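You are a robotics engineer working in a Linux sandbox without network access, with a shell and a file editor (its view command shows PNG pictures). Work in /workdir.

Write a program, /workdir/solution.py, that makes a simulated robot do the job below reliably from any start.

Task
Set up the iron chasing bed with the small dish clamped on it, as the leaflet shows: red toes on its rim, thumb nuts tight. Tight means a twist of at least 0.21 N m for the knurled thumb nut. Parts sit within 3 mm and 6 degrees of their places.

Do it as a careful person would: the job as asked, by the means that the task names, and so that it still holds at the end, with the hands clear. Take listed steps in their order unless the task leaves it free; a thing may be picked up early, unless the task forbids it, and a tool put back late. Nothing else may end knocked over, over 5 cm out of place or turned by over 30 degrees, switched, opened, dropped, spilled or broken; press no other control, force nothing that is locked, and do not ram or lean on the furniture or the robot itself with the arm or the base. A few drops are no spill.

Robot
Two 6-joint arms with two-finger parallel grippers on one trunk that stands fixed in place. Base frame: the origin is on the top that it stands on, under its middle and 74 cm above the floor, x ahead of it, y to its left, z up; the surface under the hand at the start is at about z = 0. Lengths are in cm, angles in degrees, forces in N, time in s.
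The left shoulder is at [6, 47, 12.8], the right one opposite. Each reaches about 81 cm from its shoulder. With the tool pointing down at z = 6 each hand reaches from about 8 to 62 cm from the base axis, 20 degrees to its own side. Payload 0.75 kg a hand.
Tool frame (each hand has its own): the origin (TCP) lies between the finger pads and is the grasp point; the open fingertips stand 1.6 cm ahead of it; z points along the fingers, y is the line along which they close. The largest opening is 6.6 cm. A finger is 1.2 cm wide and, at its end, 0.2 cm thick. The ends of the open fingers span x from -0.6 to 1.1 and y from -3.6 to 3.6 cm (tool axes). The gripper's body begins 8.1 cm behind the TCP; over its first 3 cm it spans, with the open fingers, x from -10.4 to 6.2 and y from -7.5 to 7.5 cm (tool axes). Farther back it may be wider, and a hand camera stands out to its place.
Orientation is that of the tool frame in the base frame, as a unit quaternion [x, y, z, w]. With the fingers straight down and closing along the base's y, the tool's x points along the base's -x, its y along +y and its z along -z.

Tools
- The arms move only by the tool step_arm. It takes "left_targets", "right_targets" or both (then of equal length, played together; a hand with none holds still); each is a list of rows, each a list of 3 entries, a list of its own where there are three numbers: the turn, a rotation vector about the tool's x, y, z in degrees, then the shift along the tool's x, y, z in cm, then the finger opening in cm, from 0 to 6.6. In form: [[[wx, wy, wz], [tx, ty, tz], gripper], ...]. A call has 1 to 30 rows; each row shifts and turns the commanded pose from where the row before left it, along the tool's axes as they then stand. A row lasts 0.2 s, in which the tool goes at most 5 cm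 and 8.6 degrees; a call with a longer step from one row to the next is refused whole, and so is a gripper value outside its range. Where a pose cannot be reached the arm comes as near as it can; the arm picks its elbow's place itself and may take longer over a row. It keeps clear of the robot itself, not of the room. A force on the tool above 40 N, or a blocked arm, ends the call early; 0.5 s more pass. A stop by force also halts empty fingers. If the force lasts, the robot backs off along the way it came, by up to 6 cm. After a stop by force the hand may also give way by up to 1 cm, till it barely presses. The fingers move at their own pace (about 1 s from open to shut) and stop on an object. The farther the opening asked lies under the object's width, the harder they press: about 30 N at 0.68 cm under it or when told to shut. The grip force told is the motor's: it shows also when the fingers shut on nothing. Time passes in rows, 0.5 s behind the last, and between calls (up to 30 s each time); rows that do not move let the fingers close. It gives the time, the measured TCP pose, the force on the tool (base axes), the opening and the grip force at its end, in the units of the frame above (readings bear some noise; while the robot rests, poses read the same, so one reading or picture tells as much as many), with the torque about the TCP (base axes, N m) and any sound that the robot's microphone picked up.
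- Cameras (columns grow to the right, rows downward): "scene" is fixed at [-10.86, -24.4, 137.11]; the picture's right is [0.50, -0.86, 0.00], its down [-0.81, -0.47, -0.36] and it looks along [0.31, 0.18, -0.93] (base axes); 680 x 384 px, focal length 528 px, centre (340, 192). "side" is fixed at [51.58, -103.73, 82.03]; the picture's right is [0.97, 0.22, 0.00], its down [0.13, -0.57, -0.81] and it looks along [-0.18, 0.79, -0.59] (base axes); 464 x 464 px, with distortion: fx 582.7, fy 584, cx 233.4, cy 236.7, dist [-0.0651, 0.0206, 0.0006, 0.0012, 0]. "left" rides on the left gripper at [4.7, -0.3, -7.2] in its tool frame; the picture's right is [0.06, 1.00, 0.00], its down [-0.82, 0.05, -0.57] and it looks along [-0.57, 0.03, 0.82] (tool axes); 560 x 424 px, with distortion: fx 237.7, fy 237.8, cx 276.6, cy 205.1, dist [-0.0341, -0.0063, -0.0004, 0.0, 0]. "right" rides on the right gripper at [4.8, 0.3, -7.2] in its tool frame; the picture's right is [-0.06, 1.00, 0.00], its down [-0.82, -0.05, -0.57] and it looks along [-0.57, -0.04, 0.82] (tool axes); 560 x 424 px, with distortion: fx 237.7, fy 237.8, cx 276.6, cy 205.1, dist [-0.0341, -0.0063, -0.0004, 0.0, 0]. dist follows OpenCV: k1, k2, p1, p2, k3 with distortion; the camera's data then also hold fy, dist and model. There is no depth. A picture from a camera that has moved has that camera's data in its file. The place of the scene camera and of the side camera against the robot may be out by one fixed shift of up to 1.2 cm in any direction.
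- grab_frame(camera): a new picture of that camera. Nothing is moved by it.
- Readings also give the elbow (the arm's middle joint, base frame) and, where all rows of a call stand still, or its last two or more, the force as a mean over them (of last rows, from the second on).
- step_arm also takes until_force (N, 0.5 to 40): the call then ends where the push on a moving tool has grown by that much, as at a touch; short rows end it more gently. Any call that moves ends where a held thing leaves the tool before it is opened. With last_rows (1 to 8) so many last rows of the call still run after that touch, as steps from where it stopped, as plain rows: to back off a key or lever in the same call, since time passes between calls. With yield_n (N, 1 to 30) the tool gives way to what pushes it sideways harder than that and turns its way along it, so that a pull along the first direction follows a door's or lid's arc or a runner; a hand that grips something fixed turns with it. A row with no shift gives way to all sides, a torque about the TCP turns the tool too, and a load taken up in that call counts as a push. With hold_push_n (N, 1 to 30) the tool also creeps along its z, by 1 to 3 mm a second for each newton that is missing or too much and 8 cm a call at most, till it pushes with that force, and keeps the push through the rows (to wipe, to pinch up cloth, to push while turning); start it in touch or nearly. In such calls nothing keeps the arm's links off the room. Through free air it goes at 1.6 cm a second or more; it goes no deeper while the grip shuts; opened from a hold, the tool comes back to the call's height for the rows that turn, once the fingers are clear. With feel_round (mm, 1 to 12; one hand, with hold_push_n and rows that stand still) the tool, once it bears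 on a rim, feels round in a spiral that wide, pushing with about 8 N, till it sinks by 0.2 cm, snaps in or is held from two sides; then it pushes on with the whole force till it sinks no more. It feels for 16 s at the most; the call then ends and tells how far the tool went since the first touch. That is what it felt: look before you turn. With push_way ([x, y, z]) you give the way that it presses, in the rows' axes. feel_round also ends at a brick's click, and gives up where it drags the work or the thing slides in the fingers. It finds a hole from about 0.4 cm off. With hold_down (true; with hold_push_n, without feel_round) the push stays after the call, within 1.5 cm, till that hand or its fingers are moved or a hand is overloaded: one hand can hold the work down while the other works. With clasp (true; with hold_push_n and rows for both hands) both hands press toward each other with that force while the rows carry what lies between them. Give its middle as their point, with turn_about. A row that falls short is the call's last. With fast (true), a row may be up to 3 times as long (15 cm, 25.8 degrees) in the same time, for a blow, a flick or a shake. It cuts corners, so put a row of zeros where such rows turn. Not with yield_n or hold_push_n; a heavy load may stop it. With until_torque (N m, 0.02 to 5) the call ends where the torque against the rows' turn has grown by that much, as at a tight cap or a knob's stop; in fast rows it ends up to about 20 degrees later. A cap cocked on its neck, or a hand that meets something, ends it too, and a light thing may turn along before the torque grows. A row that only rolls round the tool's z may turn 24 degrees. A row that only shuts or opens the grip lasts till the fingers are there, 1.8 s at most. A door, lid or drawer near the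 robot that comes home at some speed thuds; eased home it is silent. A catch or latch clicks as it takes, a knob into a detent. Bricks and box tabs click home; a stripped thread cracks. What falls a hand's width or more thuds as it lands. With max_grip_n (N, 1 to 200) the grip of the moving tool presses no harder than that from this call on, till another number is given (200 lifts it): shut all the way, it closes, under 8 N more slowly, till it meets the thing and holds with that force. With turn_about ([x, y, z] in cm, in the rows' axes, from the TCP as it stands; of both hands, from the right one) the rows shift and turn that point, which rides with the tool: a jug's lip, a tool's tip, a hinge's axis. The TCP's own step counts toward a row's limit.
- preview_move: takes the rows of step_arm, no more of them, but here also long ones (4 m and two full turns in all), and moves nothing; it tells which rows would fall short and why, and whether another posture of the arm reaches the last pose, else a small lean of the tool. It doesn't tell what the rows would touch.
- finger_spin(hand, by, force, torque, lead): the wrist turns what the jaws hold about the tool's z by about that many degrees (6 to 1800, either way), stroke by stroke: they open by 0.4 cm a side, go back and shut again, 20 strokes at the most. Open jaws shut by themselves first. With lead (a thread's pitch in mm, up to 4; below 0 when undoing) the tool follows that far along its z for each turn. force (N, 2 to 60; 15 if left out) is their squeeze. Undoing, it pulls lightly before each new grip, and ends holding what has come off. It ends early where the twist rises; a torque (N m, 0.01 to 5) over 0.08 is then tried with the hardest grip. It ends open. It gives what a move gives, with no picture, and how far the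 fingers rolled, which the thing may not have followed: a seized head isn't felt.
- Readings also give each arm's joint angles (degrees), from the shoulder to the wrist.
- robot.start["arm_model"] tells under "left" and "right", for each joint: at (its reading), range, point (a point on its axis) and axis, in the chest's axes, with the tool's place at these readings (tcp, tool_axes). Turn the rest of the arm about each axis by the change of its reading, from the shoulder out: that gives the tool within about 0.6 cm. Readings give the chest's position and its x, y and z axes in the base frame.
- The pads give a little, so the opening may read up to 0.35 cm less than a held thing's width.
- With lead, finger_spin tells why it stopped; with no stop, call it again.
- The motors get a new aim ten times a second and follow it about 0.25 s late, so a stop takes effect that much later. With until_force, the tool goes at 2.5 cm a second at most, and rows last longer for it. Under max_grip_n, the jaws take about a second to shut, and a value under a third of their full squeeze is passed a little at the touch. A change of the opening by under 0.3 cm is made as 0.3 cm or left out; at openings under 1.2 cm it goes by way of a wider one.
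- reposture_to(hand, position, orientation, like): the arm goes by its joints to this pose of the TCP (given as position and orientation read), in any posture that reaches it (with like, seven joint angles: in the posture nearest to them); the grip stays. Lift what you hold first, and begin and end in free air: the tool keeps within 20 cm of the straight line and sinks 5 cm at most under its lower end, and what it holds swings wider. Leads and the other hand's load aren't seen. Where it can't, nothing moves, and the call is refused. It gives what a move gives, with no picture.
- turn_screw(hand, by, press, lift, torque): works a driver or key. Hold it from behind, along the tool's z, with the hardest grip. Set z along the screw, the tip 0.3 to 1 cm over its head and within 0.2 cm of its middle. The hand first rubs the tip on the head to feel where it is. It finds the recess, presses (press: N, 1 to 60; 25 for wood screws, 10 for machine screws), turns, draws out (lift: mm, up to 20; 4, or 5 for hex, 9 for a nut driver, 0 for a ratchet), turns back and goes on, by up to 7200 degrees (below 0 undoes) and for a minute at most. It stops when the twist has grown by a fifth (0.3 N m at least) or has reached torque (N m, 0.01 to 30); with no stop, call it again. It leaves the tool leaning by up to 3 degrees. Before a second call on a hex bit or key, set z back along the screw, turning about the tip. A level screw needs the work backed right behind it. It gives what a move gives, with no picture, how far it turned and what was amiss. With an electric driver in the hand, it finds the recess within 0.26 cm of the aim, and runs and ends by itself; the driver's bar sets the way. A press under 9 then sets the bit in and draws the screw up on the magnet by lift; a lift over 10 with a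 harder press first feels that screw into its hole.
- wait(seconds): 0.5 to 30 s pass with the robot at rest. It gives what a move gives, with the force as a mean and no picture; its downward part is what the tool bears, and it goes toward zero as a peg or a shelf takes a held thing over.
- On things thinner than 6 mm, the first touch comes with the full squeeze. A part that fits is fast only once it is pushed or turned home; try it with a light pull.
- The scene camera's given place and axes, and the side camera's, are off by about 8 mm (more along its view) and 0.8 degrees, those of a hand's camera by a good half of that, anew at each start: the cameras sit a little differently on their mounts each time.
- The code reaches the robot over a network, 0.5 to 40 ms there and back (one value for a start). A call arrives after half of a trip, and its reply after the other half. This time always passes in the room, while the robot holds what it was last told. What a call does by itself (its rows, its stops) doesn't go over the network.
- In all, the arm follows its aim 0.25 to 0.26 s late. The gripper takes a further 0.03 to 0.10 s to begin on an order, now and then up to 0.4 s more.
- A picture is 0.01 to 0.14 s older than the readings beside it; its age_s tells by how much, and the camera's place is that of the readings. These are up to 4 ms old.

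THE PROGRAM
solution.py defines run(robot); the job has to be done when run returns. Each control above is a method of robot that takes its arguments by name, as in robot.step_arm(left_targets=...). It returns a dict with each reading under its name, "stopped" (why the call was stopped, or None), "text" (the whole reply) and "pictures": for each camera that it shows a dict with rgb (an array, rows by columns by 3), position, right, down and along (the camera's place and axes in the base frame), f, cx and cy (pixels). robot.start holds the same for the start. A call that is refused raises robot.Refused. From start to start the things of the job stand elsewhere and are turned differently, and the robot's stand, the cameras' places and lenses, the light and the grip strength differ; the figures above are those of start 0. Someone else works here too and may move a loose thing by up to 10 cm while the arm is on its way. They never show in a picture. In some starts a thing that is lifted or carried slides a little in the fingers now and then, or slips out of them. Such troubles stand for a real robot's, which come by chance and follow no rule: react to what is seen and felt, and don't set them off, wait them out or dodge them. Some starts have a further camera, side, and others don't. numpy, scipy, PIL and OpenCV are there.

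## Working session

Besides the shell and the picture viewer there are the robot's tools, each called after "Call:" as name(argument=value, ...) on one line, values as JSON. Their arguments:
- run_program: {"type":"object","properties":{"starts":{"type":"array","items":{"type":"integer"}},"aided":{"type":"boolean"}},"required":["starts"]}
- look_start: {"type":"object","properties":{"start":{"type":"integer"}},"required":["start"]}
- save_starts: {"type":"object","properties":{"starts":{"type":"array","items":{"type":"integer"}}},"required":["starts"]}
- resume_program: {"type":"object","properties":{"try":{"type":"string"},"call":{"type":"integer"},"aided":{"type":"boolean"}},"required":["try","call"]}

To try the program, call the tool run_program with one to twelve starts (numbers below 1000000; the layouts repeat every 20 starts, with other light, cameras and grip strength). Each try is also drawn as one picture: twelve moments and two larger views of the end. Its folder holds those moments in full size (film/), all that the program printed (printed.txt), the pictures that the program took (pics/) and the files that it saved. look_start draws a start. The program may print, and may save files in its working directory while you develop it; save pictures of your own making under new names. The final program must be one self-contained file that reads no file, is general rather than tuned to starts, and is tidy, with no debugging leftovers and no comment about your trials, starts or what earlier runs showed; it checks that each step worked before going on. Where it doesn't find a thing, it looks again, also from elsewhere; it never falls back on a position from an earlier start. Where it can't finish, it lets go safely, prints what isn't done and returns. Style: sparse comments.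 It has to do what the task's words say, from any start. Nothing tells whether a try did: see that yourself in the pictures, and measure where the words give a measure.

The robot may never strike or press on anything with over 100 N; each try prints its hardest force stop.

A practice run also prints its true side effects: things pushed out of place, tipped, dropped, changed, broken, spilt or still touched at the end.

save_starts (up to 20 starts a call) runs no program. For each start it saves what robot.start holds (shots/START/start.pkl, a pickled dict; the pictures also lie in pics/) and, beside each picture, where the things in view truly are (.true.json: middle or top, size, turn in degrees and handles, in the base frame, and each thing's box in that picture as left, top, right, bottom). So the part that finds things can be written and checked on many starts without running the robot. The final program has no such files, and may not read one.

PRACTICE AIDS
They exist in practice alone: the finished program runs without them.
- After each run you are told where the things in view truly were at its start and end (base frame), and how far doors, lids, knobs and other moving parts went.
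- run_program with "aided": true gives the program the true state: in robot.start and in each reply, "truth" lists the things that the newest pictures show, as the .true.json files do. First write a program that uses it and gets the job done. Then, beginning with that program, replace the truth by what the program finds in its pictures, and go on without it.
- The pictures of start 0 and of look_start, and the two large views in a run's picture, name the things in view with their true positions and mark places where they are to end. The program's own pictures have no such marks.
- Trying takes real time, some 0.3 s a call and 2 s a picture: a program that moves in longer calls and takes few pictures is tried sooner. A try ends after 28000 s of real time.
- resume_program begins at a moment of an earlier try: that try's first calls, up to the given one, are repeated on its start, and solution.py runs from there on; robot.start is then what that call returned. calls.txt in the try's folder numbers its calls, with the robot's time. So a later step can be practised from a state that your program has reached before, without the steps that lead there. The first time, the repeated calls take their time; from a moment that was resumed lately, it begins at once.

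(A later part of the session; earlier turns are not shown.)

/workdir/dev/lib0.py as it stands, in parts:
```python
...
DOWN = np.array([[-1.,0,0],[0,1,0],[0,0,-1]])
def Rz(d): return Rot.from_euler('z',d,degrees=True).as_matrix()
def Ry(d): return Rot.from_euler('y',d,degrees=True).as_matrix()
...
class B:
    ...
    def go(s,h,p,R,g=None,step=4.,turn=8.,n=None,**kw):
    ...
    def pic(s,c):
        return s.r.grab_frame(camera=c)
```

Call:
run_program(starts=[0], aided=true)

```text
start 0: the program ran to its end; ended at 20 s after 26 calls; force stops 0; side effects: none; picture: runs/002_start0/film.png
truly, at the start (base frame, cm): iron chasing bed middle [36.0, 2.5, 4.7], turned -90.0 degrees; round steel stake middle [36.2, -28.8, 1.8], turned -45.0 degrees; wooden backing ring middle [44.5, -18.0, 1.8], turned -90.0 degrees; small scribed dish middle [40.9, 30.8, 2.0], turned -119.0 degrees; clamp pillar middle [18.1, 16.9, 1.8], turned -146.0 degrees; red-toed clamp finger middle [47.6, -29.9, 1.5], turned 161.0 degrees; clamp pillar middle [17.4, -3.4, 0.9], turned 91.0 degrees; red-toed clamp finger middle [43.5, -35.3, 1.5], turned 160.0 degrees; clamp pillar middle [24.3, 31.1, 2.8], turned 25.0 degrees; red-toed clamp finger middle [33.3, -21.3, 1.5], turned 165.0 degrees; knurled thumb nut middle [25.6, -19.1, 1.9], turned 165.0 degrees; knurled thumb nut middle [19.6, -33.5, 0.9], turned 129.0 degrees; knurled thumb nut middle [26.4, -24.4, 1.9], turned 82.0 degrees; beige felt board middle [36.0, 2.5, 0.5], turned -90.0 degrees; leaflet middle [62.8, 4.0, 13.3], turned -91.0 degrees
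truly, at the end (base frame, cm): iron chasing bed middle [36.0, 2.5, 4.7], turned -90.0 degrees; round steel stake middle [36.2, -28.8, 1.8], turned -45.0 degrees; wooden backing ring middle [44.5, -18.0, 1.8], turned -90.0 degrees; small scribed dish middle [40.9, 30.8, 2.0], turned -119.0 degrees; clamp pillar middle [18.1, 16.9, 1.8], turned -146.0 degrees; red-toed clamp finger middle [47.6, -29.9, 1.5], turned 161.0 degrees; clamp pillar middle [17.4, -3.4, 0.9], turned 91.0 degrees; red-toed clamp finger middle [43.5, -35.3, 1.5], turned 160.0 degrees; clamp pillar middle [24.3, 31.1, 2.8], turned 25.0 degrees; red-toed clamp finger middle [33.3, -21.3, 1.5], turned 165.0 degrees; knurled thumb nut middle [25.6, -19.1, 1.9], turned 165.0 degrees; knurled thumb nut middle [19.6, -33.5, 0.9], turned 129.0 degrees; knurled thumb nut middle [26.4, -24.4, 1.9], turned 82.0 degrees; beige felt board middle [36.0, 2.5, 0.5], turned -90.0 degrees
right go [ 31 -30  26] got [ 31.06 -29.9   25.96] rot err [-0.11  0.57  0.  ] F [5.5, 4.1, 3.4] open 6.61 None []
clock: 1.4
left_position: [33.31, 11.38, 22.62]
left_orientation: [0.004, 1.0, 0.007, -0.006]
left_force: [-1.7, 1.9, -2.0]
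left_moment: [-0.12, -0.15, 0.03]
left_opening: 6.61
left_finger_force: 0.2
left_joint angles: [52.5, 19.1, 0.0, 64.4, 0.1, 97.6, 52.1]
left_elbow: [15.41, 34.72, 39.21]
right_position: [31.06, -29.9, 25.96]
right_orientation: [0.0, 1.0, -0.001, -0.005]
right_force: [5.5, 4.1, 3.4]
right_moment: [-0.19, 0.12, 0.01]
right_opening: 6.61
right_finger_force: 0.0
right_joint angles: [34.2, -10.1, 0.0, 95.2, 0.3, 95.4, 34.1]
right_elbow: [6.48, -46.6, 43.41]
right joints allow a turn about the tool's z of: [140.0, -210.0]
chest position: [0.01, 0.02, 12.81]
chest axes: [[1.0, 0.0, 0.0], [0.0, 1.0, 0.0], [0.0, 0.0, 1.0]]
left go [58.61 17.   20.39] got [58.45 17.18 20.31] rot err [-0.33  1.04  0.39] F [-12.3, 8.0, -5.1] open 6.61 None []
taken dict_keys(['stopped', 'text', 'taken', 'truth', 'pictures'])
left go [55.01 17.   13.5 ] got [55.11 16.91 12.39] rot err [0.33 1.51 0.08] F [12.2, -9.0, 1.5] open 6.61 None []
left go [51.86 17.   13.5 ] got [51.93 16.8  12.59] rot err [ 0.25  1.18 -0.06] F [9.1, -8.2, -0.8] open 6.61 None []
left go [58.61  4.   20.39] got [56.2   8.74 17.8 ] rot err [0.08 0.59 0.14] F [-4.8, 5.0, -0.6] open 6.61 None []
left go [55.01  4.   13.5 ] got [52.64  8.48  9.91] rot err [ 0.47  1.07 -0.  ] F [11.4, -12.8, -0.4] open 6.61 None []
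left go [51.86  4.   13.5 ] got [49.3   8.48  9.9 ] rot err [ 0.64  1.07 -0.19] F [8.1, -11.6, 0.5] open 6.61 None []
left go [33  4 24] got [30.63  8.58 20.39] rot err [ 0.92  0.34 -0.11] F [1.4, -2.4, -2.8] open 6.61 None []
left go [40.  4. 24.] got [37.63  8.57 20.72] rot err [0.61 0.82 0.39] F [5.9, -11.2, 2.5] open 6.61 None []
left go [31 30 26] got [28.68 34.51 23.39] rot err [-0.46 -0.23  0.11] F [5.6, -3.0, 2.3] open 6.61 None []
right go [58.61 -9.   20.39] got [ 55.72 -11.36  21.23] rot err [ 0.58  2.82 -0.45] F [-2.0, -3.4, 0.5] open 6.61 None []
right go [55.01 -9.   13.5 ] got [ 51.55 -11.14  12.88] rot err [-0.75  4.21 -0.31] F [10.4, 10.8, 0.1] open 6.61 None []
right go [51.86 -9.   13.5 ] got [ 48.48 -11.09  13.2 ] rot err [-0.72  4.1   0.06] F [7.8, 9.8, 0.6] open 6.61 None []
right go [ 31 -30  26] got [ 28.49 -31.9   27.82] rot err [0.11 2.64 0.  ] F [4.5, 3.5, 2.1] open 6.61 None []
```

```bash
cd /workdir; ls runs/002_start0 runs/002_start0/pics; cat runs/002_start0/calls.txt | cut -c1-200 | head -30; python3 -c "
from PIL import Image
import glob
fs=sorted(glob.glob('runs/002_start0/pics/*.png'))
fs=[f for f in fs if '000_' not in f and ('left' in f or 'right' in f)]
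W=Image.new('RGB',(560*3,424*4))
for j,f in enumerate(fs):
    W.paste(Image.open(f).rotate(180),((j%3)*560,(j//3)*424))
W.save('/tmp/m.png')
"
```

```text
runs/002_start0:
calls.txt
film
film.png
pics
printed.txt
solution.py

runs/002_start0/pics:
000_left.json
000_left.png
000_right.json
000_right.png
000_scene.json
000_scene.png
000_side.json
000_side.png
003_left.json
003_left.png
005_left.json
005_left.png
007_left.json
007_left.png
010_left.json
010_left.png
012_left.json
012_left.png
014_left.json
014_left.png
017_left.json
017_left.png
021_right.json
021_right.png
023_right.json
023_right.png
025_right.json
025_right.png
028_scene.json
028_scene.png
029_side.json
029_side.png
1 1.4 s step_arm
2 3.3 s step_arm
3 3.3 s grab_frame
4 4.2 s step_arm
5 4.2 s grab_frame
6 4.9 s step_arm
7 4.9 s grab_frame
8 6.4 s step_arm
9 6.4 s grab_frame
10 7.6 s step_arm
11 7.6 s grab_frame
12 8.4 s step_arm
13 8.4 s grab_frame
14 10.1 s step_arm
15 11.4 s step_arm
16 11.4 s grab_frame
17 13.4 s step_arm
18 15.9 s step_arm
19 15.9 s grab_frame
20 17.0 s step_arm
21 17.1 s grab_frame
22 17.8 s step_arm
23 17.8 s grab_frame
24 20.1 s step_arm
25 20.1 s grab_frame
26 20.1 s grab_frame
```

View /tmp/m.png

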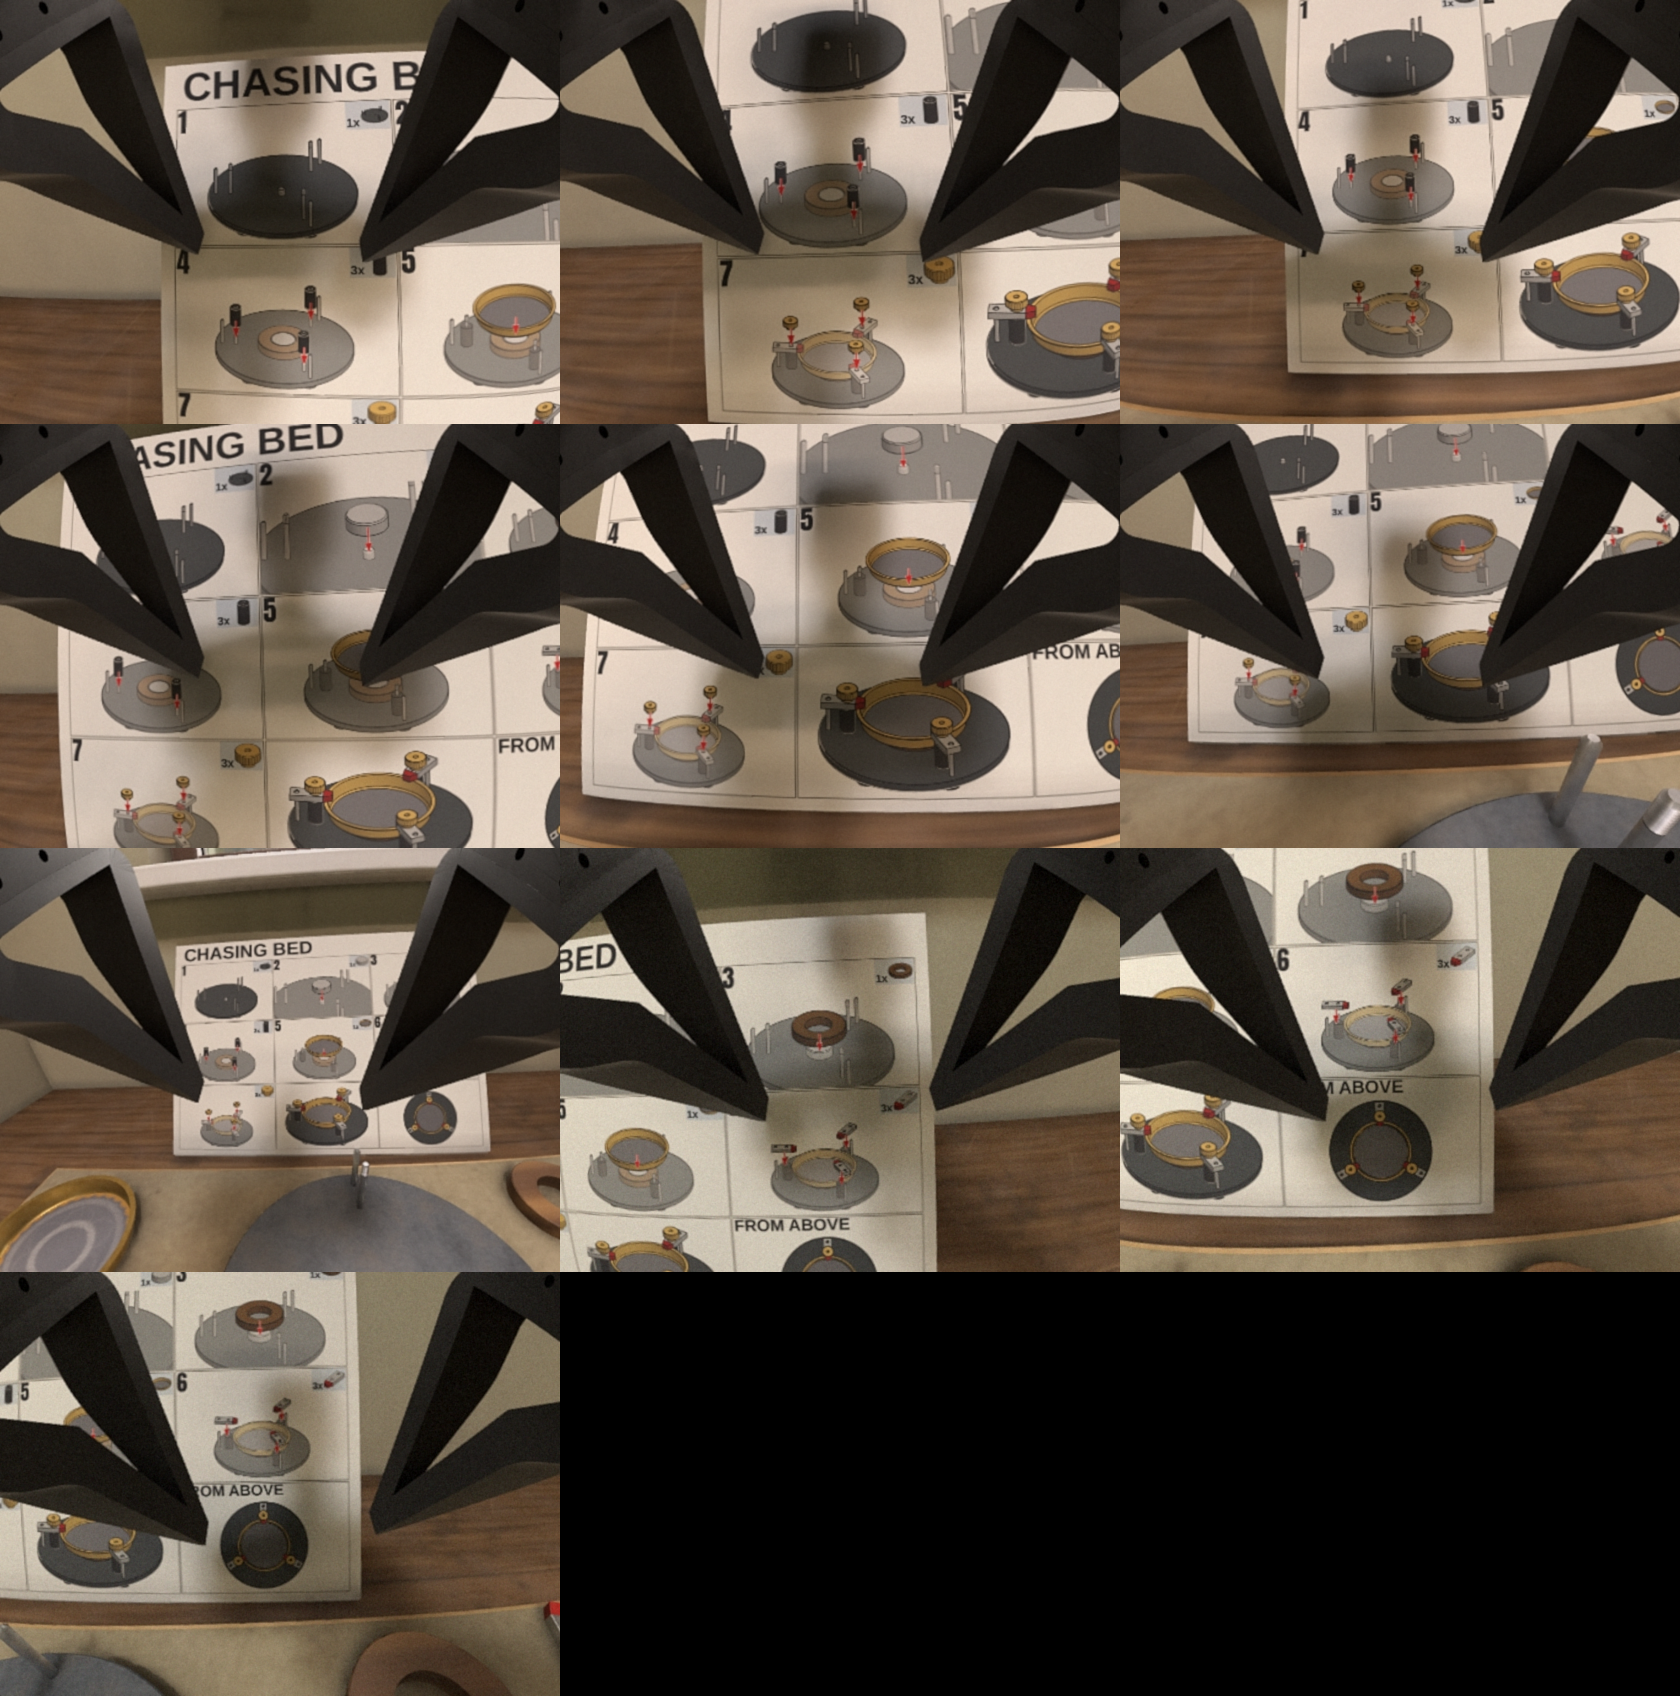

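```bash
cd /workdir; python3 -c "
from PIL import Image
P='runs/002_start0/pics/'
def c(f,box,s=4):
    im=Image.open(P+f).rotate(180).crop(box); return im.resize((im.width*s,im.height*s),Image.BICUBIC)
W=Image.new('RGB',(1700,1500))
W.paste(c('012_left.png',(240,80,460,380)),(0,0))
W.paste(c('023_right.png',(170,100,370,370)),(890,0))
W.paste(c('010_left.png',(250,60,450,150),3),(890,1100))
W.save('/tmp/m.png')
"
```

```text
(no output)
```

View /tmp/m.png

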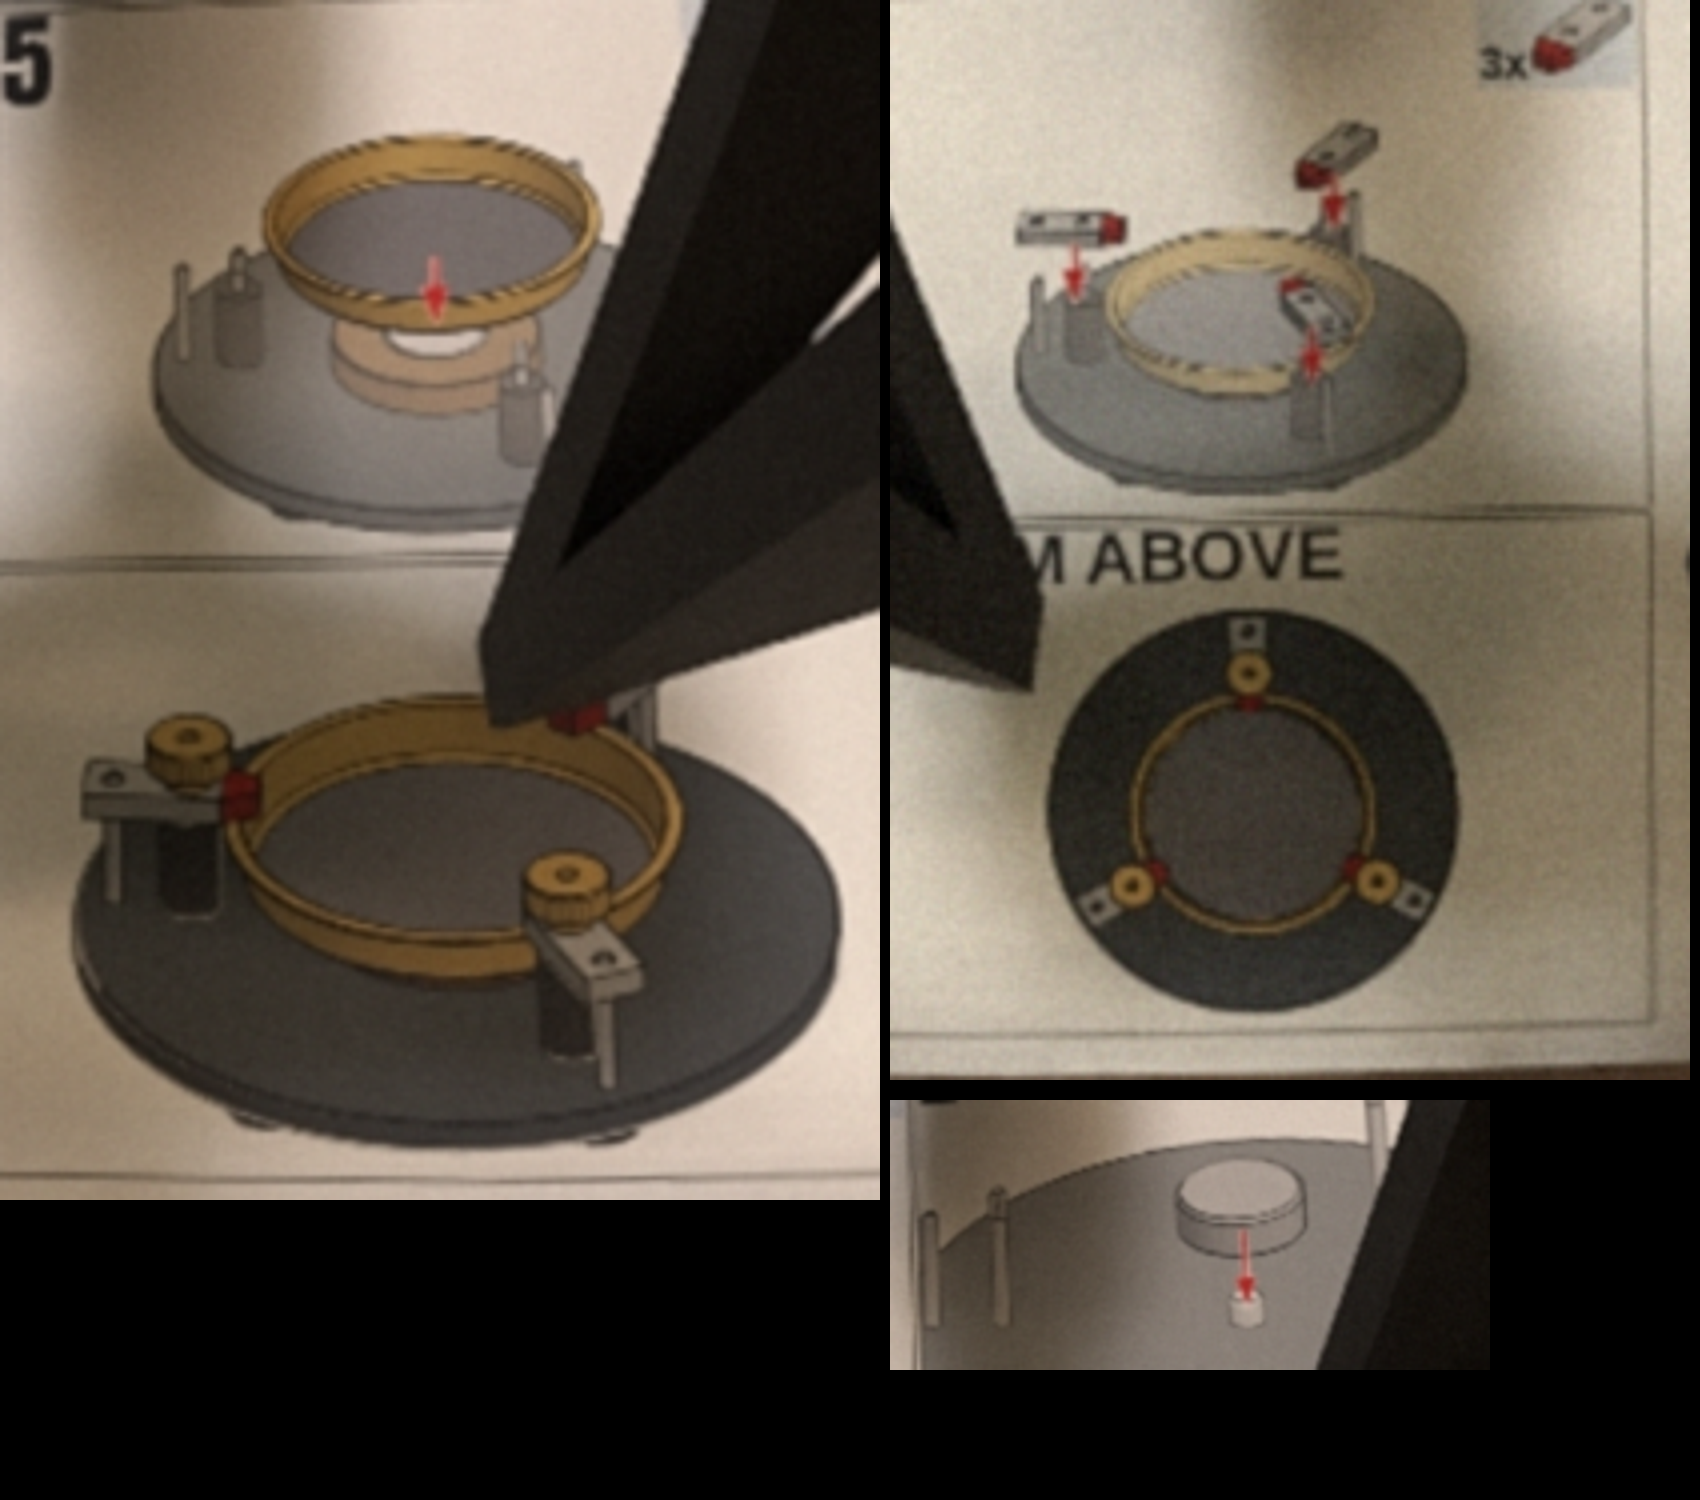

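View /workdir/runs/002_start0/film.png

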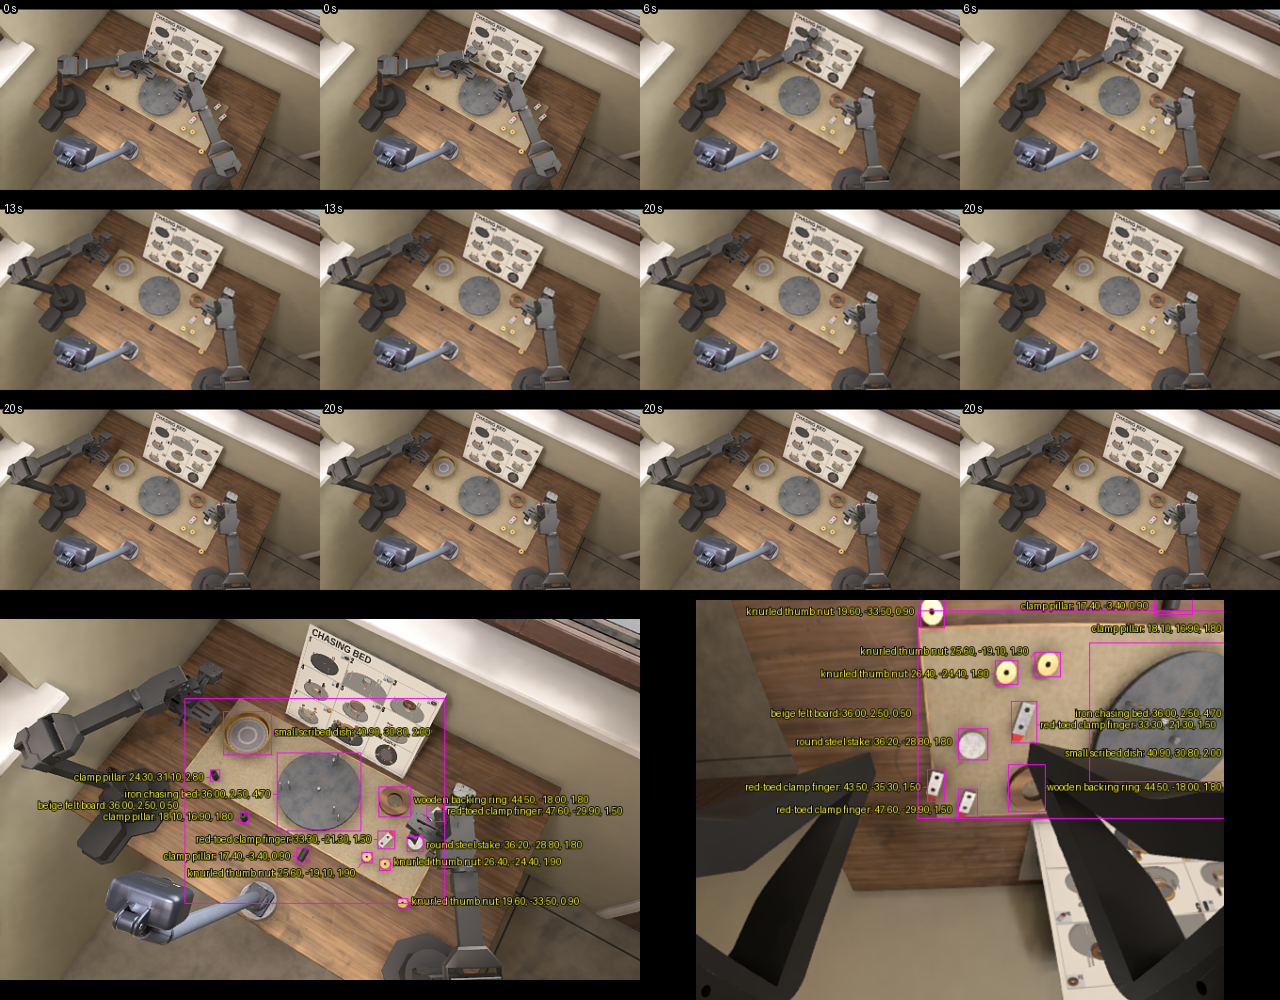

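```bash
cd /workdir; cat dev/lib0.py > solution.py; cat >> solution.py <<'E'
CAM=np.array([4.7,0,-7.2]); AL=np.array([-0.57,0,0.82])
def run(robot):
    b=B(robot); log=[]
    T=robot.start['truth']; print(T)
    if isinstance(T,dict): T=T.get('things',T)
    def shot(h,tag):
        r=b.pic(h); log.append((tag,h,dict(b.last),r['pictures'][h],r['truth']))
    b.go('left',[28,35,26],DOWN)
    b.go('right',[28,-35,26],DOWN)
    r=b.pic('scene'); log.append(('scene','scene',dict(b.last),r['pictures']['scene'],r['truth']))
    T=r['truth']
    bed=np.array([t for t in T if 'bed' in t['name']][0]['centre'])
    h='right'
    for yaw in (45,0,90):
        for pitch,dist in ((0,20),(-25,20),(25,22)):
            R=Rz(yaw)@Ry(pitch)@DOWN
            a=R@np.array([-0.35,0,0.93])
            p=bed-a*dist-R@CAM
            p[2]=max(p[2],12.5)
            b.go(h,p,R); shot(h,'bed')
    b.go(h,[30,-20,20],DOWN)
    for t in T:
        if any(k in t['name'] for k in('stake','ring','finger','nut')):
            c=np.array(t['centre'])
            if c[1]<-30 and c[0]<25: continue
            b.go(h,c+[0,0,6],DOWN); shot(h,t['name'])
            if 'nut' in t['name'] or 'stake' in t['name']:
                R=Ry(-25)@DOWN
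                b.go(h,c+[0,0,3.8]-R[:,2]*1,R); shot(h,t['name'])
            b.go(h,c+[0,0,11],DOWN)
    b.go('right',[28,-35,26],DOWN)
    for g in (6.6,4.4,2.8,2.0,1.0,0):
        b.go(h,[28,-35,26],DOWN,g=g,n=6); shot(h,'g%.1f'%g)
    h='left'
    for t in T:
        if any(k in t['name'] for k in('pillar','dish')):
            c=np.array(t['centre'])
            b.go(h,c+[0,0,14],DOWN)
            b.go(h,c+[0,0,6],DOWN); shot(h,t['name'])
            R=Ry(-25)@DOWN
            b.go(h,c+[0,0,4.5]-R[:,2]*1,R); shot(h,t['name'])
            b.go(h,c+[0,0,14],DOWN)
    pickle.dump(log,open('log.pkl','wb'))
E
```

```text
(no output)
```

Call:
run_program(starts=[4,16], aided=true)

```text
start 4: the program ran to its end; ended at 85 s after 91 calls; force stops 4, the hardest at 66 N; side effects: none; picture: runs/003_start4/film.png
truly, at the start (base frame, cm): iron chasing bed middle [36.0, 7.5, 4.7], turned -88.0 degrees; round steel stake middle [34.8, -9.0, 1.8], turned 82.0 degrees; wooden backing ring middle [45.1, -12.8, 1.8], turned -88.0 degrees; small scribed dish middle [41.7, 37.5, 2.0], turned -72.0 degrees; clamp pillar middle [19.5, 4.3, 1.8], turned 140.0 degrees; red-toed clamp finger middle [35.1, -25.0, 1.5], turned 11.0 degrees; clamp pillar middle [20.1, 41.8, 2.8], turned -63.0 degrees; red-toed clamp finger middle [46.0, -22.3, 1.5], turned -162.0 degrees; clamp pillar middle [21.0, 23.5, 2.8], turned 132.0 degrees; red-toed clamp finger middle [39.2, -29.3, 1.5], turned 17.0 degrees; knurled thumb nut middle [27.1, -30.7, 1.9], turned -8.0 degrees; knurled thumb nut middle [26.0, -12.3, 1.9], turned -73.0 degrees; knurled thumb nut middle [17.1, -20.7, 0.9], turned -108.0 degrees; beige felt board middle [36.0, 7.5, 0.5], turned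 -88.0 degrees; leaflet middle [64.7, 3.8, 13.3], turned -90.0 degrees
truly, at the end (base frame, cm): iron chasing bed middle [36.0, 7.5, 4.7], turned -88.0 degrees; round steel stake middle [34.9, -8.9, 1.8], turned 83.0 degrees; wooden backing ring middle [45.1, -12.7, 1.8], turned -88.0 degrees; small scribed dish middle [41.7, 37.5, 2.0], turned -72.0 degrees; clamp pillar middle [19.5, 4.3, 1.8], turned 140.0 degrees; red-toed clamp finger middle [35.1, -24.9, 1.5], turned 11.0 degrees; clamp pillar middle [20.1, 41.9, 2.8], turned -63.0 degrees; red-toed clamp finger middle [46.1, -22.2, 1.5], turned -161.0 degrees; clamp pillar middle [21.0, 23.6, 2.8], turned 133.0 degrees; red-toed clamp finger middle [39.3, -29.3, 1.5], turned 17.0 degrees; knurled thumb nut middle [27.2, -30.7, 1.9], turned -8.0 degrees; knurled thumb nut middle [26.1, -12.3, 1.9], turned -72.0 degrees; knurled thumb nut middle [17.1, -20.7, 0.9], turned -108.0 degrees; beige felt board middle [36.0, 7.5, 0.5], turned -88.0 degrees
 14.92] rot err [ 19.24 -31.13  -3.61] F [0.5, 0.3, -1.5] open 4.41 None []
right go [ 28 -35  26] got [ 32.18 -54.25  14.93] rot err [ 18.99 -30.88  -3.73] F [-3.0, 2.8, -2.3] open 2.8 None []
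right go [ 28 -35  26] got [ 32.23 -54.21  14.96] rot err [ 19.24 -31.02  -3.61] F [0.0, 1.4, -0.8] open 1.99 None []
right go [ 28 -35  26] got [ 32.24 -54.22  14.97] rot err [ 19.12 -31.13  -3.61] F [-0.3, -1.7, -0.1] open 1.01 None []
right go [ 28 -35  26] got [ 32.25 -54.24  14.98] rot err [ 19.12 -31.13  -3.61] F [0.4, -1.1, -0.5] open 0.0 None []
left go [41.7 37.5 16. ] got [41.21 37.52 15.89] rot err [-0.34  0.34  0.  ] F [-7.2, 1.4, -1.3] open 6.61 None []
left go [41.7 37.5  8. ] got [41.93 37.28  8.52] rot err [-0.46 -0.57  0.11] F [1.0, -0.4, 3.3] open 6.61 None []
left go [41.28 37.5   7.41] got [41.41 37.33  7.09] rot err [-0.15  0.87  0.67] F [7.8, -3.7, -2.3] open 6.61 None []
left go [41.7 37.5 16. ] got [41.53 37.29 15.9 ] rot err [-0.34 -0.34 -0.23] F [-7.1, 0.7, -1.7] open 6.61 None []
left go [19.5  4.3 15.8] got [19.52  4.35 15.6 ] rot err [ 0.23 -0.57 -0.23] F [-1.7, 8.8, -3.0] open 6.61 None []
left go [19.5  4.3  7.8] got [19.57  4.01  8.15] rot err [-0.23 -0.8  -0.34] F [-0.6, -1.3, 2.6] open 6.61 None []
left go [19.08  4.3   7.21] got [19.37  4.2   6.49] rot err [ 0.85 -0.29  0.42] F [1.2, -5.8, -1.4] open 6.61 None []
left go [19.5  4.3 15.8] got [19.65  4.31 14.58] rot err [ 1.26 -0.57  0.  ] F [0.5, -0.1, -4.2] open 6.61 None []
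left go [20.1 41.8 16.8] got [20.26 41.45 16.77] rot err [-0.46 -0.92  0.  ] F [5.0, -2.0, 0.7] open 6.61 None []
left go [20.1 41.8  8.8] got [20.23 41.53  8.96] rot err [-0.46 -0.92 -0.11] F [-0.3, -0.1, 3.1] open 6.61 None []
left go [19.68 41.8   8.21] got [19.97 43.1   7.3 ] rot err [1.04 8.63 6.46] F [-1.0, 3.0, -2.8] open 6.61 stopped in row 4 (left hand): the arm was blocked (upper arm on something outside); the commanded pose is now the measured one []
left go [20.1 41.8 16.8] got [21.57 42.78 15.71] rot err [0.8  8.49 5.85] F [-4.0, 0.2, -3.5] open 6.61 None []
left go [21.  23.5 16.8] got [24.37 25.18 15.36] rot err [1.26 8.83 5.97] F [-4.5, 4.2, -1.0] open 6.61 None []
left go [21.  23.5  8.8] got [23.6 24.9  8. ] rot err [0.8  8.26 6.08] F [0.9, -1.4, 3.7] open 6.61 None []
left go [20.58 23.5   8.21] got [22.94 24.84  6.83] rot err [1.29 9.22 6.4 ] F [3.3, -6.1, -0.4] open 6.61 None []
left go [21.  23.5 16.8] got [24.45 24.97 15.27] rot err [0.8  8.26 6.2 ] F [-4.3, 3.5, -2.0] open 6.61 None []

start 16: the program ran to its end; ended at 88 s after 91 calls; force stops 5, the hardest at 51 N; side effects: none; picture: runs/003_start16/film.png
truly, at the start (base frame, cm): iron chasing bed middle [36.0, 7.5, 4.7], turned -90.0 degrees; round steel stake middle [50.6, -21.9, 1.8], turned 34.0 degrees; wooden backing ring middle [44.5, -13.0, 1.8], turned -90.0 degrees; small scribed dish middle [42.1, 38.3, 2.0], turned -50.0 degrees; clamp pillar middle [24.8, 33.1, 2.8], turned 131.0 degrees; red-toed clamp finger middle [37.1, -11.4, 1.5], turned -86.0 degrees; clamp pillar middle [29.2, 37.3, 2.8], turned 76.0 degrees; red-toed clamp finger middle [40.3, -31.8, 0.5], turned -1.0 degrees; clamp pillar middle [19.5, 12.9, 1.8], turned -44.0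 degrees; red-toed clamp finger middle [36.1, -25.8, 1.5], turned -88.0 degrees; knurled thumb nut middle [25.9, -21.2, 1.9], turned 66.0 degrees; knurled thumb nut middle [19.3, 4.8, 1.3], turned 73.0 degrees; knurled thumb nut middle [23.8, -27.4, 1.9], turned 31.0 degrees; beige felt board middle [36.0, 7.5, 0.5], turned -90.0 degrees; leaflet middle [64.3, 6.5, 13.3], turned -92.0 degrees
truly, at the end (base frame, cm): iron chasing bed middle [36.6, 7.6, 4.7], turned -89.0 degrees; round steel stake middle [51.6, -21.5, 1.8], turned 34.0 degrees; wooden backing ring middle [45.4, -12.7, 1.8], turned -89.0 degrees; small scribed dish middle [42.1, 38.5, 2.0], turned -49.0 degrees; clamp pillar middle [24.9, 33.0, 2.8], turned 132.0 degrees; red-toed clamp finger middle [38.0, -11.3, 1.5], turned -85.0 degrees; clamp pillar middle [29.2, 37.3, 2.8], turned 77.0 degrees; red-toed clamp finger middle [40.3, -31.8, 0.5], turned -1.0 degrees; clamp pillar middle [19.5, 12.9, 1.8], turned -44.0 degrees; red-toed clamp finger middle [37.2, -25.7, 1.5], turned -87.0 degrees; knurled thumb nut middle [29.1, -23.6, 1.9], turned 63.0 degrees; knurled thumb nut middle [19.3, 4.8, 1.3], turned 73.0 degrees; knurled thumb nut middle [25.2, -27.7, 2.1], turned 20.0 degrees; beige felt board middle [36.6, 7.6, 0.5], turned -89.0 degrees; leaflet middle [64.3, 6.5, 13.3], turned -92.0 degrees
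22.02 -36.39  16.97] rot err [ 26.82 -15.56  -8.24] F [0.6, 1.0, -4.0] open 6.6 None []
right go [ 28 -35  26] got [ 22.05 -36.38  17.06] rot err [ 26.93 -15.56  -8.24] F [-0.2, 0.1, -4.0] open 4.39 None []
right go [ 28 -35  26] got [ 22.06 -36.37  17.13] rot err [ 26.93 -15.67  -8.24] F [2.1, 1.5, -2.5] open 2.81 None []
right go [ 28 -35  26] got [ 22.06 -36.37  17.18] rot err [ 27.07 -15.8   -8.25] F [1.9, 1.2, -2.3] open 2.0 None []
right go [ 28 -35  26] got [ 22.05 -36.38  17.2 ] rot err [ 26.95 -15.92  -8.25] F [1.4, 0.5, -1.2] open 0.99 None []
right go [ 28 -35  26] got [ 22.05 -36.38  17.23] rot err [ 26.95 -16.03  -8.25] F [1.2, 0.2, 0.0] open 0.0 None []
left go [42.1 38.3 16. ] got [41.53 38.48 16.07] rot err [-0.23  0.46  0.11] F [-4.8, 1.8, -1.1] open 6.6 None []
left go [42.1 38.3  8. ] got [42.05 38.31  8.59] rot err [-0.46 -0.34  0.  ] F [0.6, 0.1, 3.1] open 6.6 None []
left go [41.68 38.3   7.41] got [41.7  38.34  7.16] rot err [-0.35  0.99  0.51] F [6.5, -1.7, -1.4] open 6.6 None []
left go [42.1 38.3 16. ] got [41.86 38.56 16.2 ] rot err [-0.23 -0.11 -0.34] F [-6.4, 0.3, -2.2] open 6.6 None []
left go [24.8 33.1 16.8] got [25.09 33.12 16.92] rot err [-0.23 -0.11 -0.11] F [4.0, -3.5, 0.5] open 6.6 None []
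left go [24.8 33.1  8.8] got [24.9  33.22  9.24] rot err [-0.46 -0.46  0.  ] F [0.2, 0.2, 2.6] open 6.6 None []
left go [24.38 33.1   8.21] got [24.52 33.26  8.22] rot err [0.21 0.04 0.63] F [4.2, -3.7, 0.4] open 6.6 None []
left go [24.8 33.1 16.8] got [24.62 33.41 16.68] rot err [-0.23 -0.46 -0.23] F [-3.5, 2.0, -3.1] open 6.6 None []
left go [29.2 37.3 16.8] got [28.92 37.4  16.76] rot err [-0.11  0.   -0.11] F [-4.5, 2.0, -1.9] open 6.6 None []
left go [29.2 37.3  8.8] got [29.41 37.18  9.05] rot err [-0.34 -0.34  0.  ] F [1.3, 0.9, 3.2] open 6.6 None []
left go [28.78 37.3   8.21] got [28.78 37.42  8.16] rot err [-0.07  0.18  0.34] F [4.9, -3.2, 0.7] open 6.6 None []
left go [29.2 37.3 16.8] got [29.06 37.43 16.79] rot err [-0.11 -0.46  0.  ] F [-4.0, 1.3, -2.1] open 6.6 None []
left go [19.5 12.9 15.8] got [19.61 13.19 15.73] rot err [ 0.23 -0.46 -0.23] F [-2.4, 4.8, -2.2] open 6.6 None []
left go [19.5 12.9  7.8] got [19.71 13.04  8.09] rot err [ 0.   -0.57 -0.23] F [0.0, -0.7, 3.0] open 6.6 None []
left go [19.08 12.9   7.21] got [19.17 12.94  7.01] rot err [ 0.4  -0.07  0.32] F [0.3, -4.1, -0.9] open 6.6 None []
left go [19.5 12.9 15.8] got [19.56 13.13 15.07] rot err [ 1.26 -0.46  0.  ] F [-0.2, -0.2, -3.7] open 6.6 None []
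```

```bash
ls /workdir/runs/*
```

```text
/workdir/runs/002_start0:
calls.txt
film
film.png
pics
printed.txt
solution.py

/workdir/runs/003_start16:
calls.txt
film
film.png
log.pkl
pics
printed.txt
solution.py

/workdir/runs/003_start4:
calls.txt
film
film.png
log.pkl
pics
printed.txt
solution.py
```

```bash
cd /workdir; cut -c1-260 runs/003_start4/printed.txt | sed -n 2,45p; echo; grep -n stopped runs/003_start16/printed.txt | cut -c1-300; head -c 600 runs/003_start4/printed.txt
```

```text
left go [28 35 26] got [28.17 34.81 25.97] rot err [-0.23 -0.34  0.11] F [5.6, -3.1, 2.3] open 6.61 None []
right go [ 28 -35  26] got [ 28.15 -35.07  26.04] rot err [ 0.46  0.11 -0.23] F [5.5, 2.6, 3.3] open 6.61 None []
right go [34.37  5.87 16.1 ] got [33.67  0.89 17.59] rot err [ 0.36  0.03 -5.74] F [-4.1, -6.3, -1.6] open 6.61 None []
right go [31.12  2.62 14.06] got [30.05 -2.03 14.57] rot err [-0.85  0.49 -5.49] F [4.3, 8.9, 0.2] open 6.61 None []
right go [38.04  9.54 17.99] got [33.69  0.87 17.42] rot err [ 17.64 -19.43  -5.65] F [-7.1, -12.5, -4.8] open 6.61 None []
right go [33.7  7.5 16.1] got [30.12  0.1  12.72] rot err [ 16.76 -18.38  -5.43] F [4.5, 10.0, -0.5] open 6.61 None []
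right go [29.1   7.5  14.06] got [26.34  1.44 10.84] rot err [ 18.28 -18.75  -5.54] F [0.2, -0.4, 3.3] open 6.61 None []
right go [38.88  7.5  17.99] got [34.46 -1.4  16.97] rot err [ 17.22 -19.49  -5.71] F [-6.7, -8.2, -2.6] open 6.61 None []
right go [36.   5.2 16.1] got [32.21 -2.45 12.78] rot err [ 16.67 -18.47  -5.8 ] F [5.6, 10.5, -0.4] open 6.61 None []
right go [36.    0.6  14.06] got [32.59 -6.12  9.82] rot err [ 16.8  -18.98  -4.63] F [5.4, 5.7, -2.7] open 6.61 None []
right go [36.   10.38 17.99] got [31.69  1.88 16.99] rot err [ 17.83 -19.03  -5.41] F [-4.7, -12.8, -3.2] open 6.61 None []
right go [ 30 -20  20] got [ 24.22 -26.49   7.45] rot err [ 17.7  -19.08  -5.32] F [2.8, 3.3, -0.8] open 6.61 None []
right go [34.8 -9.   7.8] got [ 30.02 -18.29   3.78] rot err [ 17.69 -19.65  -5.2 ] F [3.8, 6.8, -1.1] open 6.58 stopped in row 5 (right hand): the force on the tool passed its limit at 59 N (the readings are from after the stop); the commanded pose is now the
right go [34.38 -9.    6.51] got [ 30.24 -17.57   3.78] rot err [ 17.86 -20.73  -4.1 ] F [-0.5, -2.4, 14.7] open 6.51 None []
right go [34.8 -9.  12.8] got [ 27.89 -20.27   7.6 ] rot err [ 16.87 -18.83  -5.31] F [0.8, 0.4, -6.2] open 6.61 None []
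right go [ 45.1 -12.8   7.8] got [ 38.96 -23.82   5.77] rot err [ 17.45 -18.73  -5.66] F [-4.2, -2.6, 0.4] open 6.61 None []
right go [ 45.1 -12.8  12.8] got [ 37.64 -24.91   9.91] rot err [ 17.68 -18.61  -5.55] F [5.3, 3.6, -1.9] open 6.61 None []
right go [ 35.1 -25.    7.5] got [ 32.19 -30.57   2.93] rot err [ 20.19 -22.97  -1.97] F [-3.8, -0.7, 2.2] open 6.58 stopped in row 5 (right hand): the force on the tool passed its limit at 66 N (the readings are from after the stop); the commanded pose is now
right go [ 35.1 -25.   12.5] got [ 30.47 -32.25   7.13] rot err [ 20.17 -22.61  -2.55] F [5.2, 3.0, -2.6] open 6.61 None []
right go [ 46.  -22.3   7.5] got [ 41.92 -29.51   7.6 ] rot err [ 19.93 -22.48  -2.67] F [-5.1, -2.2, -0.9] open 6.61 None []
right go [ 46.  -22.3  12.5] got [ 40.35 -30.88  11.49] rot err [ 19.81 -21.9   -2.55] F [4.3, 1.4, -2.4] open 6.61 None []
right go [ 39.2 -29.3   7.5] got [ 36.29 -34.94   3.23] rot err [ 20.19 -22.97  -1.86] F [1.0, -0.5, 3.2] open 6.61 None []
right go [ 39.2 -29.3  12.5] got [ 34.39 -36.6    7.05] rot err [ 20.29 -22.49  -2.67] F [5.8, 2.0, -1.7] open 6.61 None []
right go [ 27.1 -30.7   7.9] got [ 29.68 -35.85   3.05] rot err [ 20.31 -24.48  -0.81] F [-3.0, 0.2, 1.9] open 6.58 stopped in row 4 (right hand): the force on the tool passed its limit at 51 N (the readings are from after the stop); the commanded pose is now 
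right go [ 26.68 -30.7    6.61] got [ 30.29 -35.62   3.07] rot err [20.16 -7.74  2.82] F [-2.2, 0.3, 8.2] open 6.54 None []
right go [ 27.1 -30.7  12.9] got [ 30.1  -35.69   3.1 ] rot err [ 20.42 -31.75  -1.75] F [2.4, 2.6, 3.5] open 6.54 None []
right go [ 26.  -12.3   7.9] got [ 30.2  -35.     2.94] rot err [ 18.89 -31.25  -3.5 ] F [3.3, 3.4, 0.2] open 6.58 stopped in row 2 (right hand): the force on the tool passed its limit at 42 N (the readings are from after the stop); the commanded pose is now t
right go [ 25.58 -12.3    6.61] got [ 30.23 -35.08   2.94] rot err [18.83 -6.59  0.75] F [4.4, 2.3, 0.0] open 6.61 None []
right go [ 26.  -12.3  12.9] got [ 30.22 -35.11   2.93] rot err [ 18.77 -31.48  -3.15] F [4.7, 0.9, 0.3] open 6.58 None []
right go [ 17.1 -20.7   6.9] got [ 30.21 -35.13   2.92] rot err [ 18.54 -31.48  -2.92] F [1.9, 2.7, 0.3] open 6.58 None []
right go [ 16.68 -20.7    5.61] got [ 30.24 -35.12   2.9 ] rot err [18.42 -6.93  1.49] F [3.0, 4.1, 2.2] open 6.58 None []
right go [ 17.1 -20.7  11.9] got [ 30.19 -35.24   2.94] rot err [ 18.65 -31.7   -2.8 ] F [4.6, 4.0, 1.5] open 6.58 None []
right go [ 28 -35  26] got [ 32.18 -54.11  14.88] rot err [ 19.23 -31.13  -3.73] F [-2.5, 3.8, -2.2] open 6.61 None []
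right go [ 28 -35  26] got [ 32.22 -54.15  14.91] rot err [ 19.35 -31.12  -3.61] F [-3.7, 3.2, -1.5] open 6.61 None []
right go [ 28 -35  26] got [ 32.23 -54.15  14.92] rot err [ 19.24 -31.13  -3.61] F [0.5, 0.3, -1.5] open 4.41 None []
right go [ 28 -35  26] got [ 32.18 -54.25  14.93] rot err [ 18.99 -30.88  -3.73] F [-3.0, 2.8, -2.3] open 2.8 None []
right go [ 28 -35  26] got [ 32.23 -54.21  14.96] rot err [ 19.24 -31.02  -3.61] F [0.0, 1.4, -0.8] open 1.99 None []
right go [ 28 -35  26] got [ 32.24 -54.22  14.97] rot err [ 19.12 -31.13  -3.61] F [-0.3, -1.7, -0.1] open 1.01 None []
right go [ 28 -35  26] got [ 32.25 -54.24  14.98] rot err [ 19.12 -31.13  -3.61] F [0.4, -1.1, -0.5] open 0.0 None []
left go [41.7 37.5 16. ] got [41.21 37.52 15.89] rot err [-0.34  0.34  0.  ] F [-7.2, 1.4, -1.3] open 6.61 None []
left go [41.7 37.5  8. ] got [41.93 37.28  8.52] rot err [-0.46 -0.57  0.11] F [1.0, -0.4, 3.3] open 6.61 None []
left go [41.28 37.5   7.41] got [41.41 37.33  7.09] rot err [-0.15  0.87  0.67] F [7.8, -3.7, -2.3] open 6.61 None []
left go [41.7 37.5 16. ] got [41.53 37.29 15.9 ] rot err [-0.34 -0.34 -0.23] F [-7.1, 0.7, -1.7] open 6.61 None []
left go [19.5  4.3 15.8] got [19.52  4.35 15.6 ] rot err [ 0.23 -0.57 -0.23] F [-1.7, 8.8, -3.0] open 6.61 None []

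14:right go [ 50.6 -21.9   7.8] got [ 42.48 -26.67   4.08] rot err [ 19.21 -19.91  -5.32] F [7.6, 2.4, 0.7] open 6.58 stopped in row 7 (right hand): the force on the tool passed its limit at 40 N (the readings are from after the stop); the commanded pose is now the measured one []
17:right go [ 44.5 -13.    7.8] got [ 42.81 -24.8    4.34] rot err [ 18.83 -34.15 -10.18] F [3.1, 4.2, 0.7] open 6.58 stopped in row 3 (right hand): the force on the tool passed its limit at 44 N (the readings are from after the stop); the commanded pose is now the measured one []
19:right go [ 37.1 -11.4   7.5] got [ 38.46 -23.38   4.01] rot err [ 20.05 -34.7  -12.9 ] F [1.2, 1.9, 1.6] open 6.53 stopped in row 3 (right hand): the force on the tool passed its limit at 40 N (the readings are from after the stop); the commanded pose is now the measured one []
25:right go [ 25.9 -21.2   7.9] got [ 27.81 -20.51   3.86] rot err [ 19.82 -35.42 -13.84] F [1.7, 6.4, -1.0] open 6.58 stopped in row 4 (right hand): the force on the tool passed its limit at 51 N (the readings are from after the stop); the commanded pose is now the measured one []
31:right go [ 23.8 -27.4   7.9] got [ 24.18 -21.07   3.89] rot err [ 26.37 -29.77 -11.37] F [0.4, -1.5, 0.6] open 5.91 stopped in row 9 (right hand): the force on the tool passed its limit at 50 N (the readings are from after the stop); the commanded pose is now the measured one []
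[{'name': 'iron chasing bed', 'centre': [36.0, 7.5, 4.7], 'size': [24.4, 24.4, 7.5], 'yaw': -88.0, 'tilt': 0, 'foot_top_z': [1.0, 8.5]}, {'name': 'round steel stake', 'centre': [34.8, -9.0, 1.8], 'size': [4.4, 4.4, 1.6], 'yaw': 82.0, 'tilt': 0, 'foot_top_z': [1.0, 2.6]}, {'name': 'wooden backing ring', 'centre': [45.1, -12.8, 1.8], 'size': [9.0, 8.8, 1.6], 'yaw': -88.0, 'tilt': 0, 'foot_top_z': [1.0, 2.6]}, {'name': 'small scribed dish', 'centre': [41.7, 37.5, 2.0], 'size': [14.6, 14.6, 2.0], 'yaw': -72.0, 'tilt': 0, 'foot_top_z': [1.0, 3.0]}, {'name': 'clamp pillar', 'centre': [19.5, 4.3, 1.8
```

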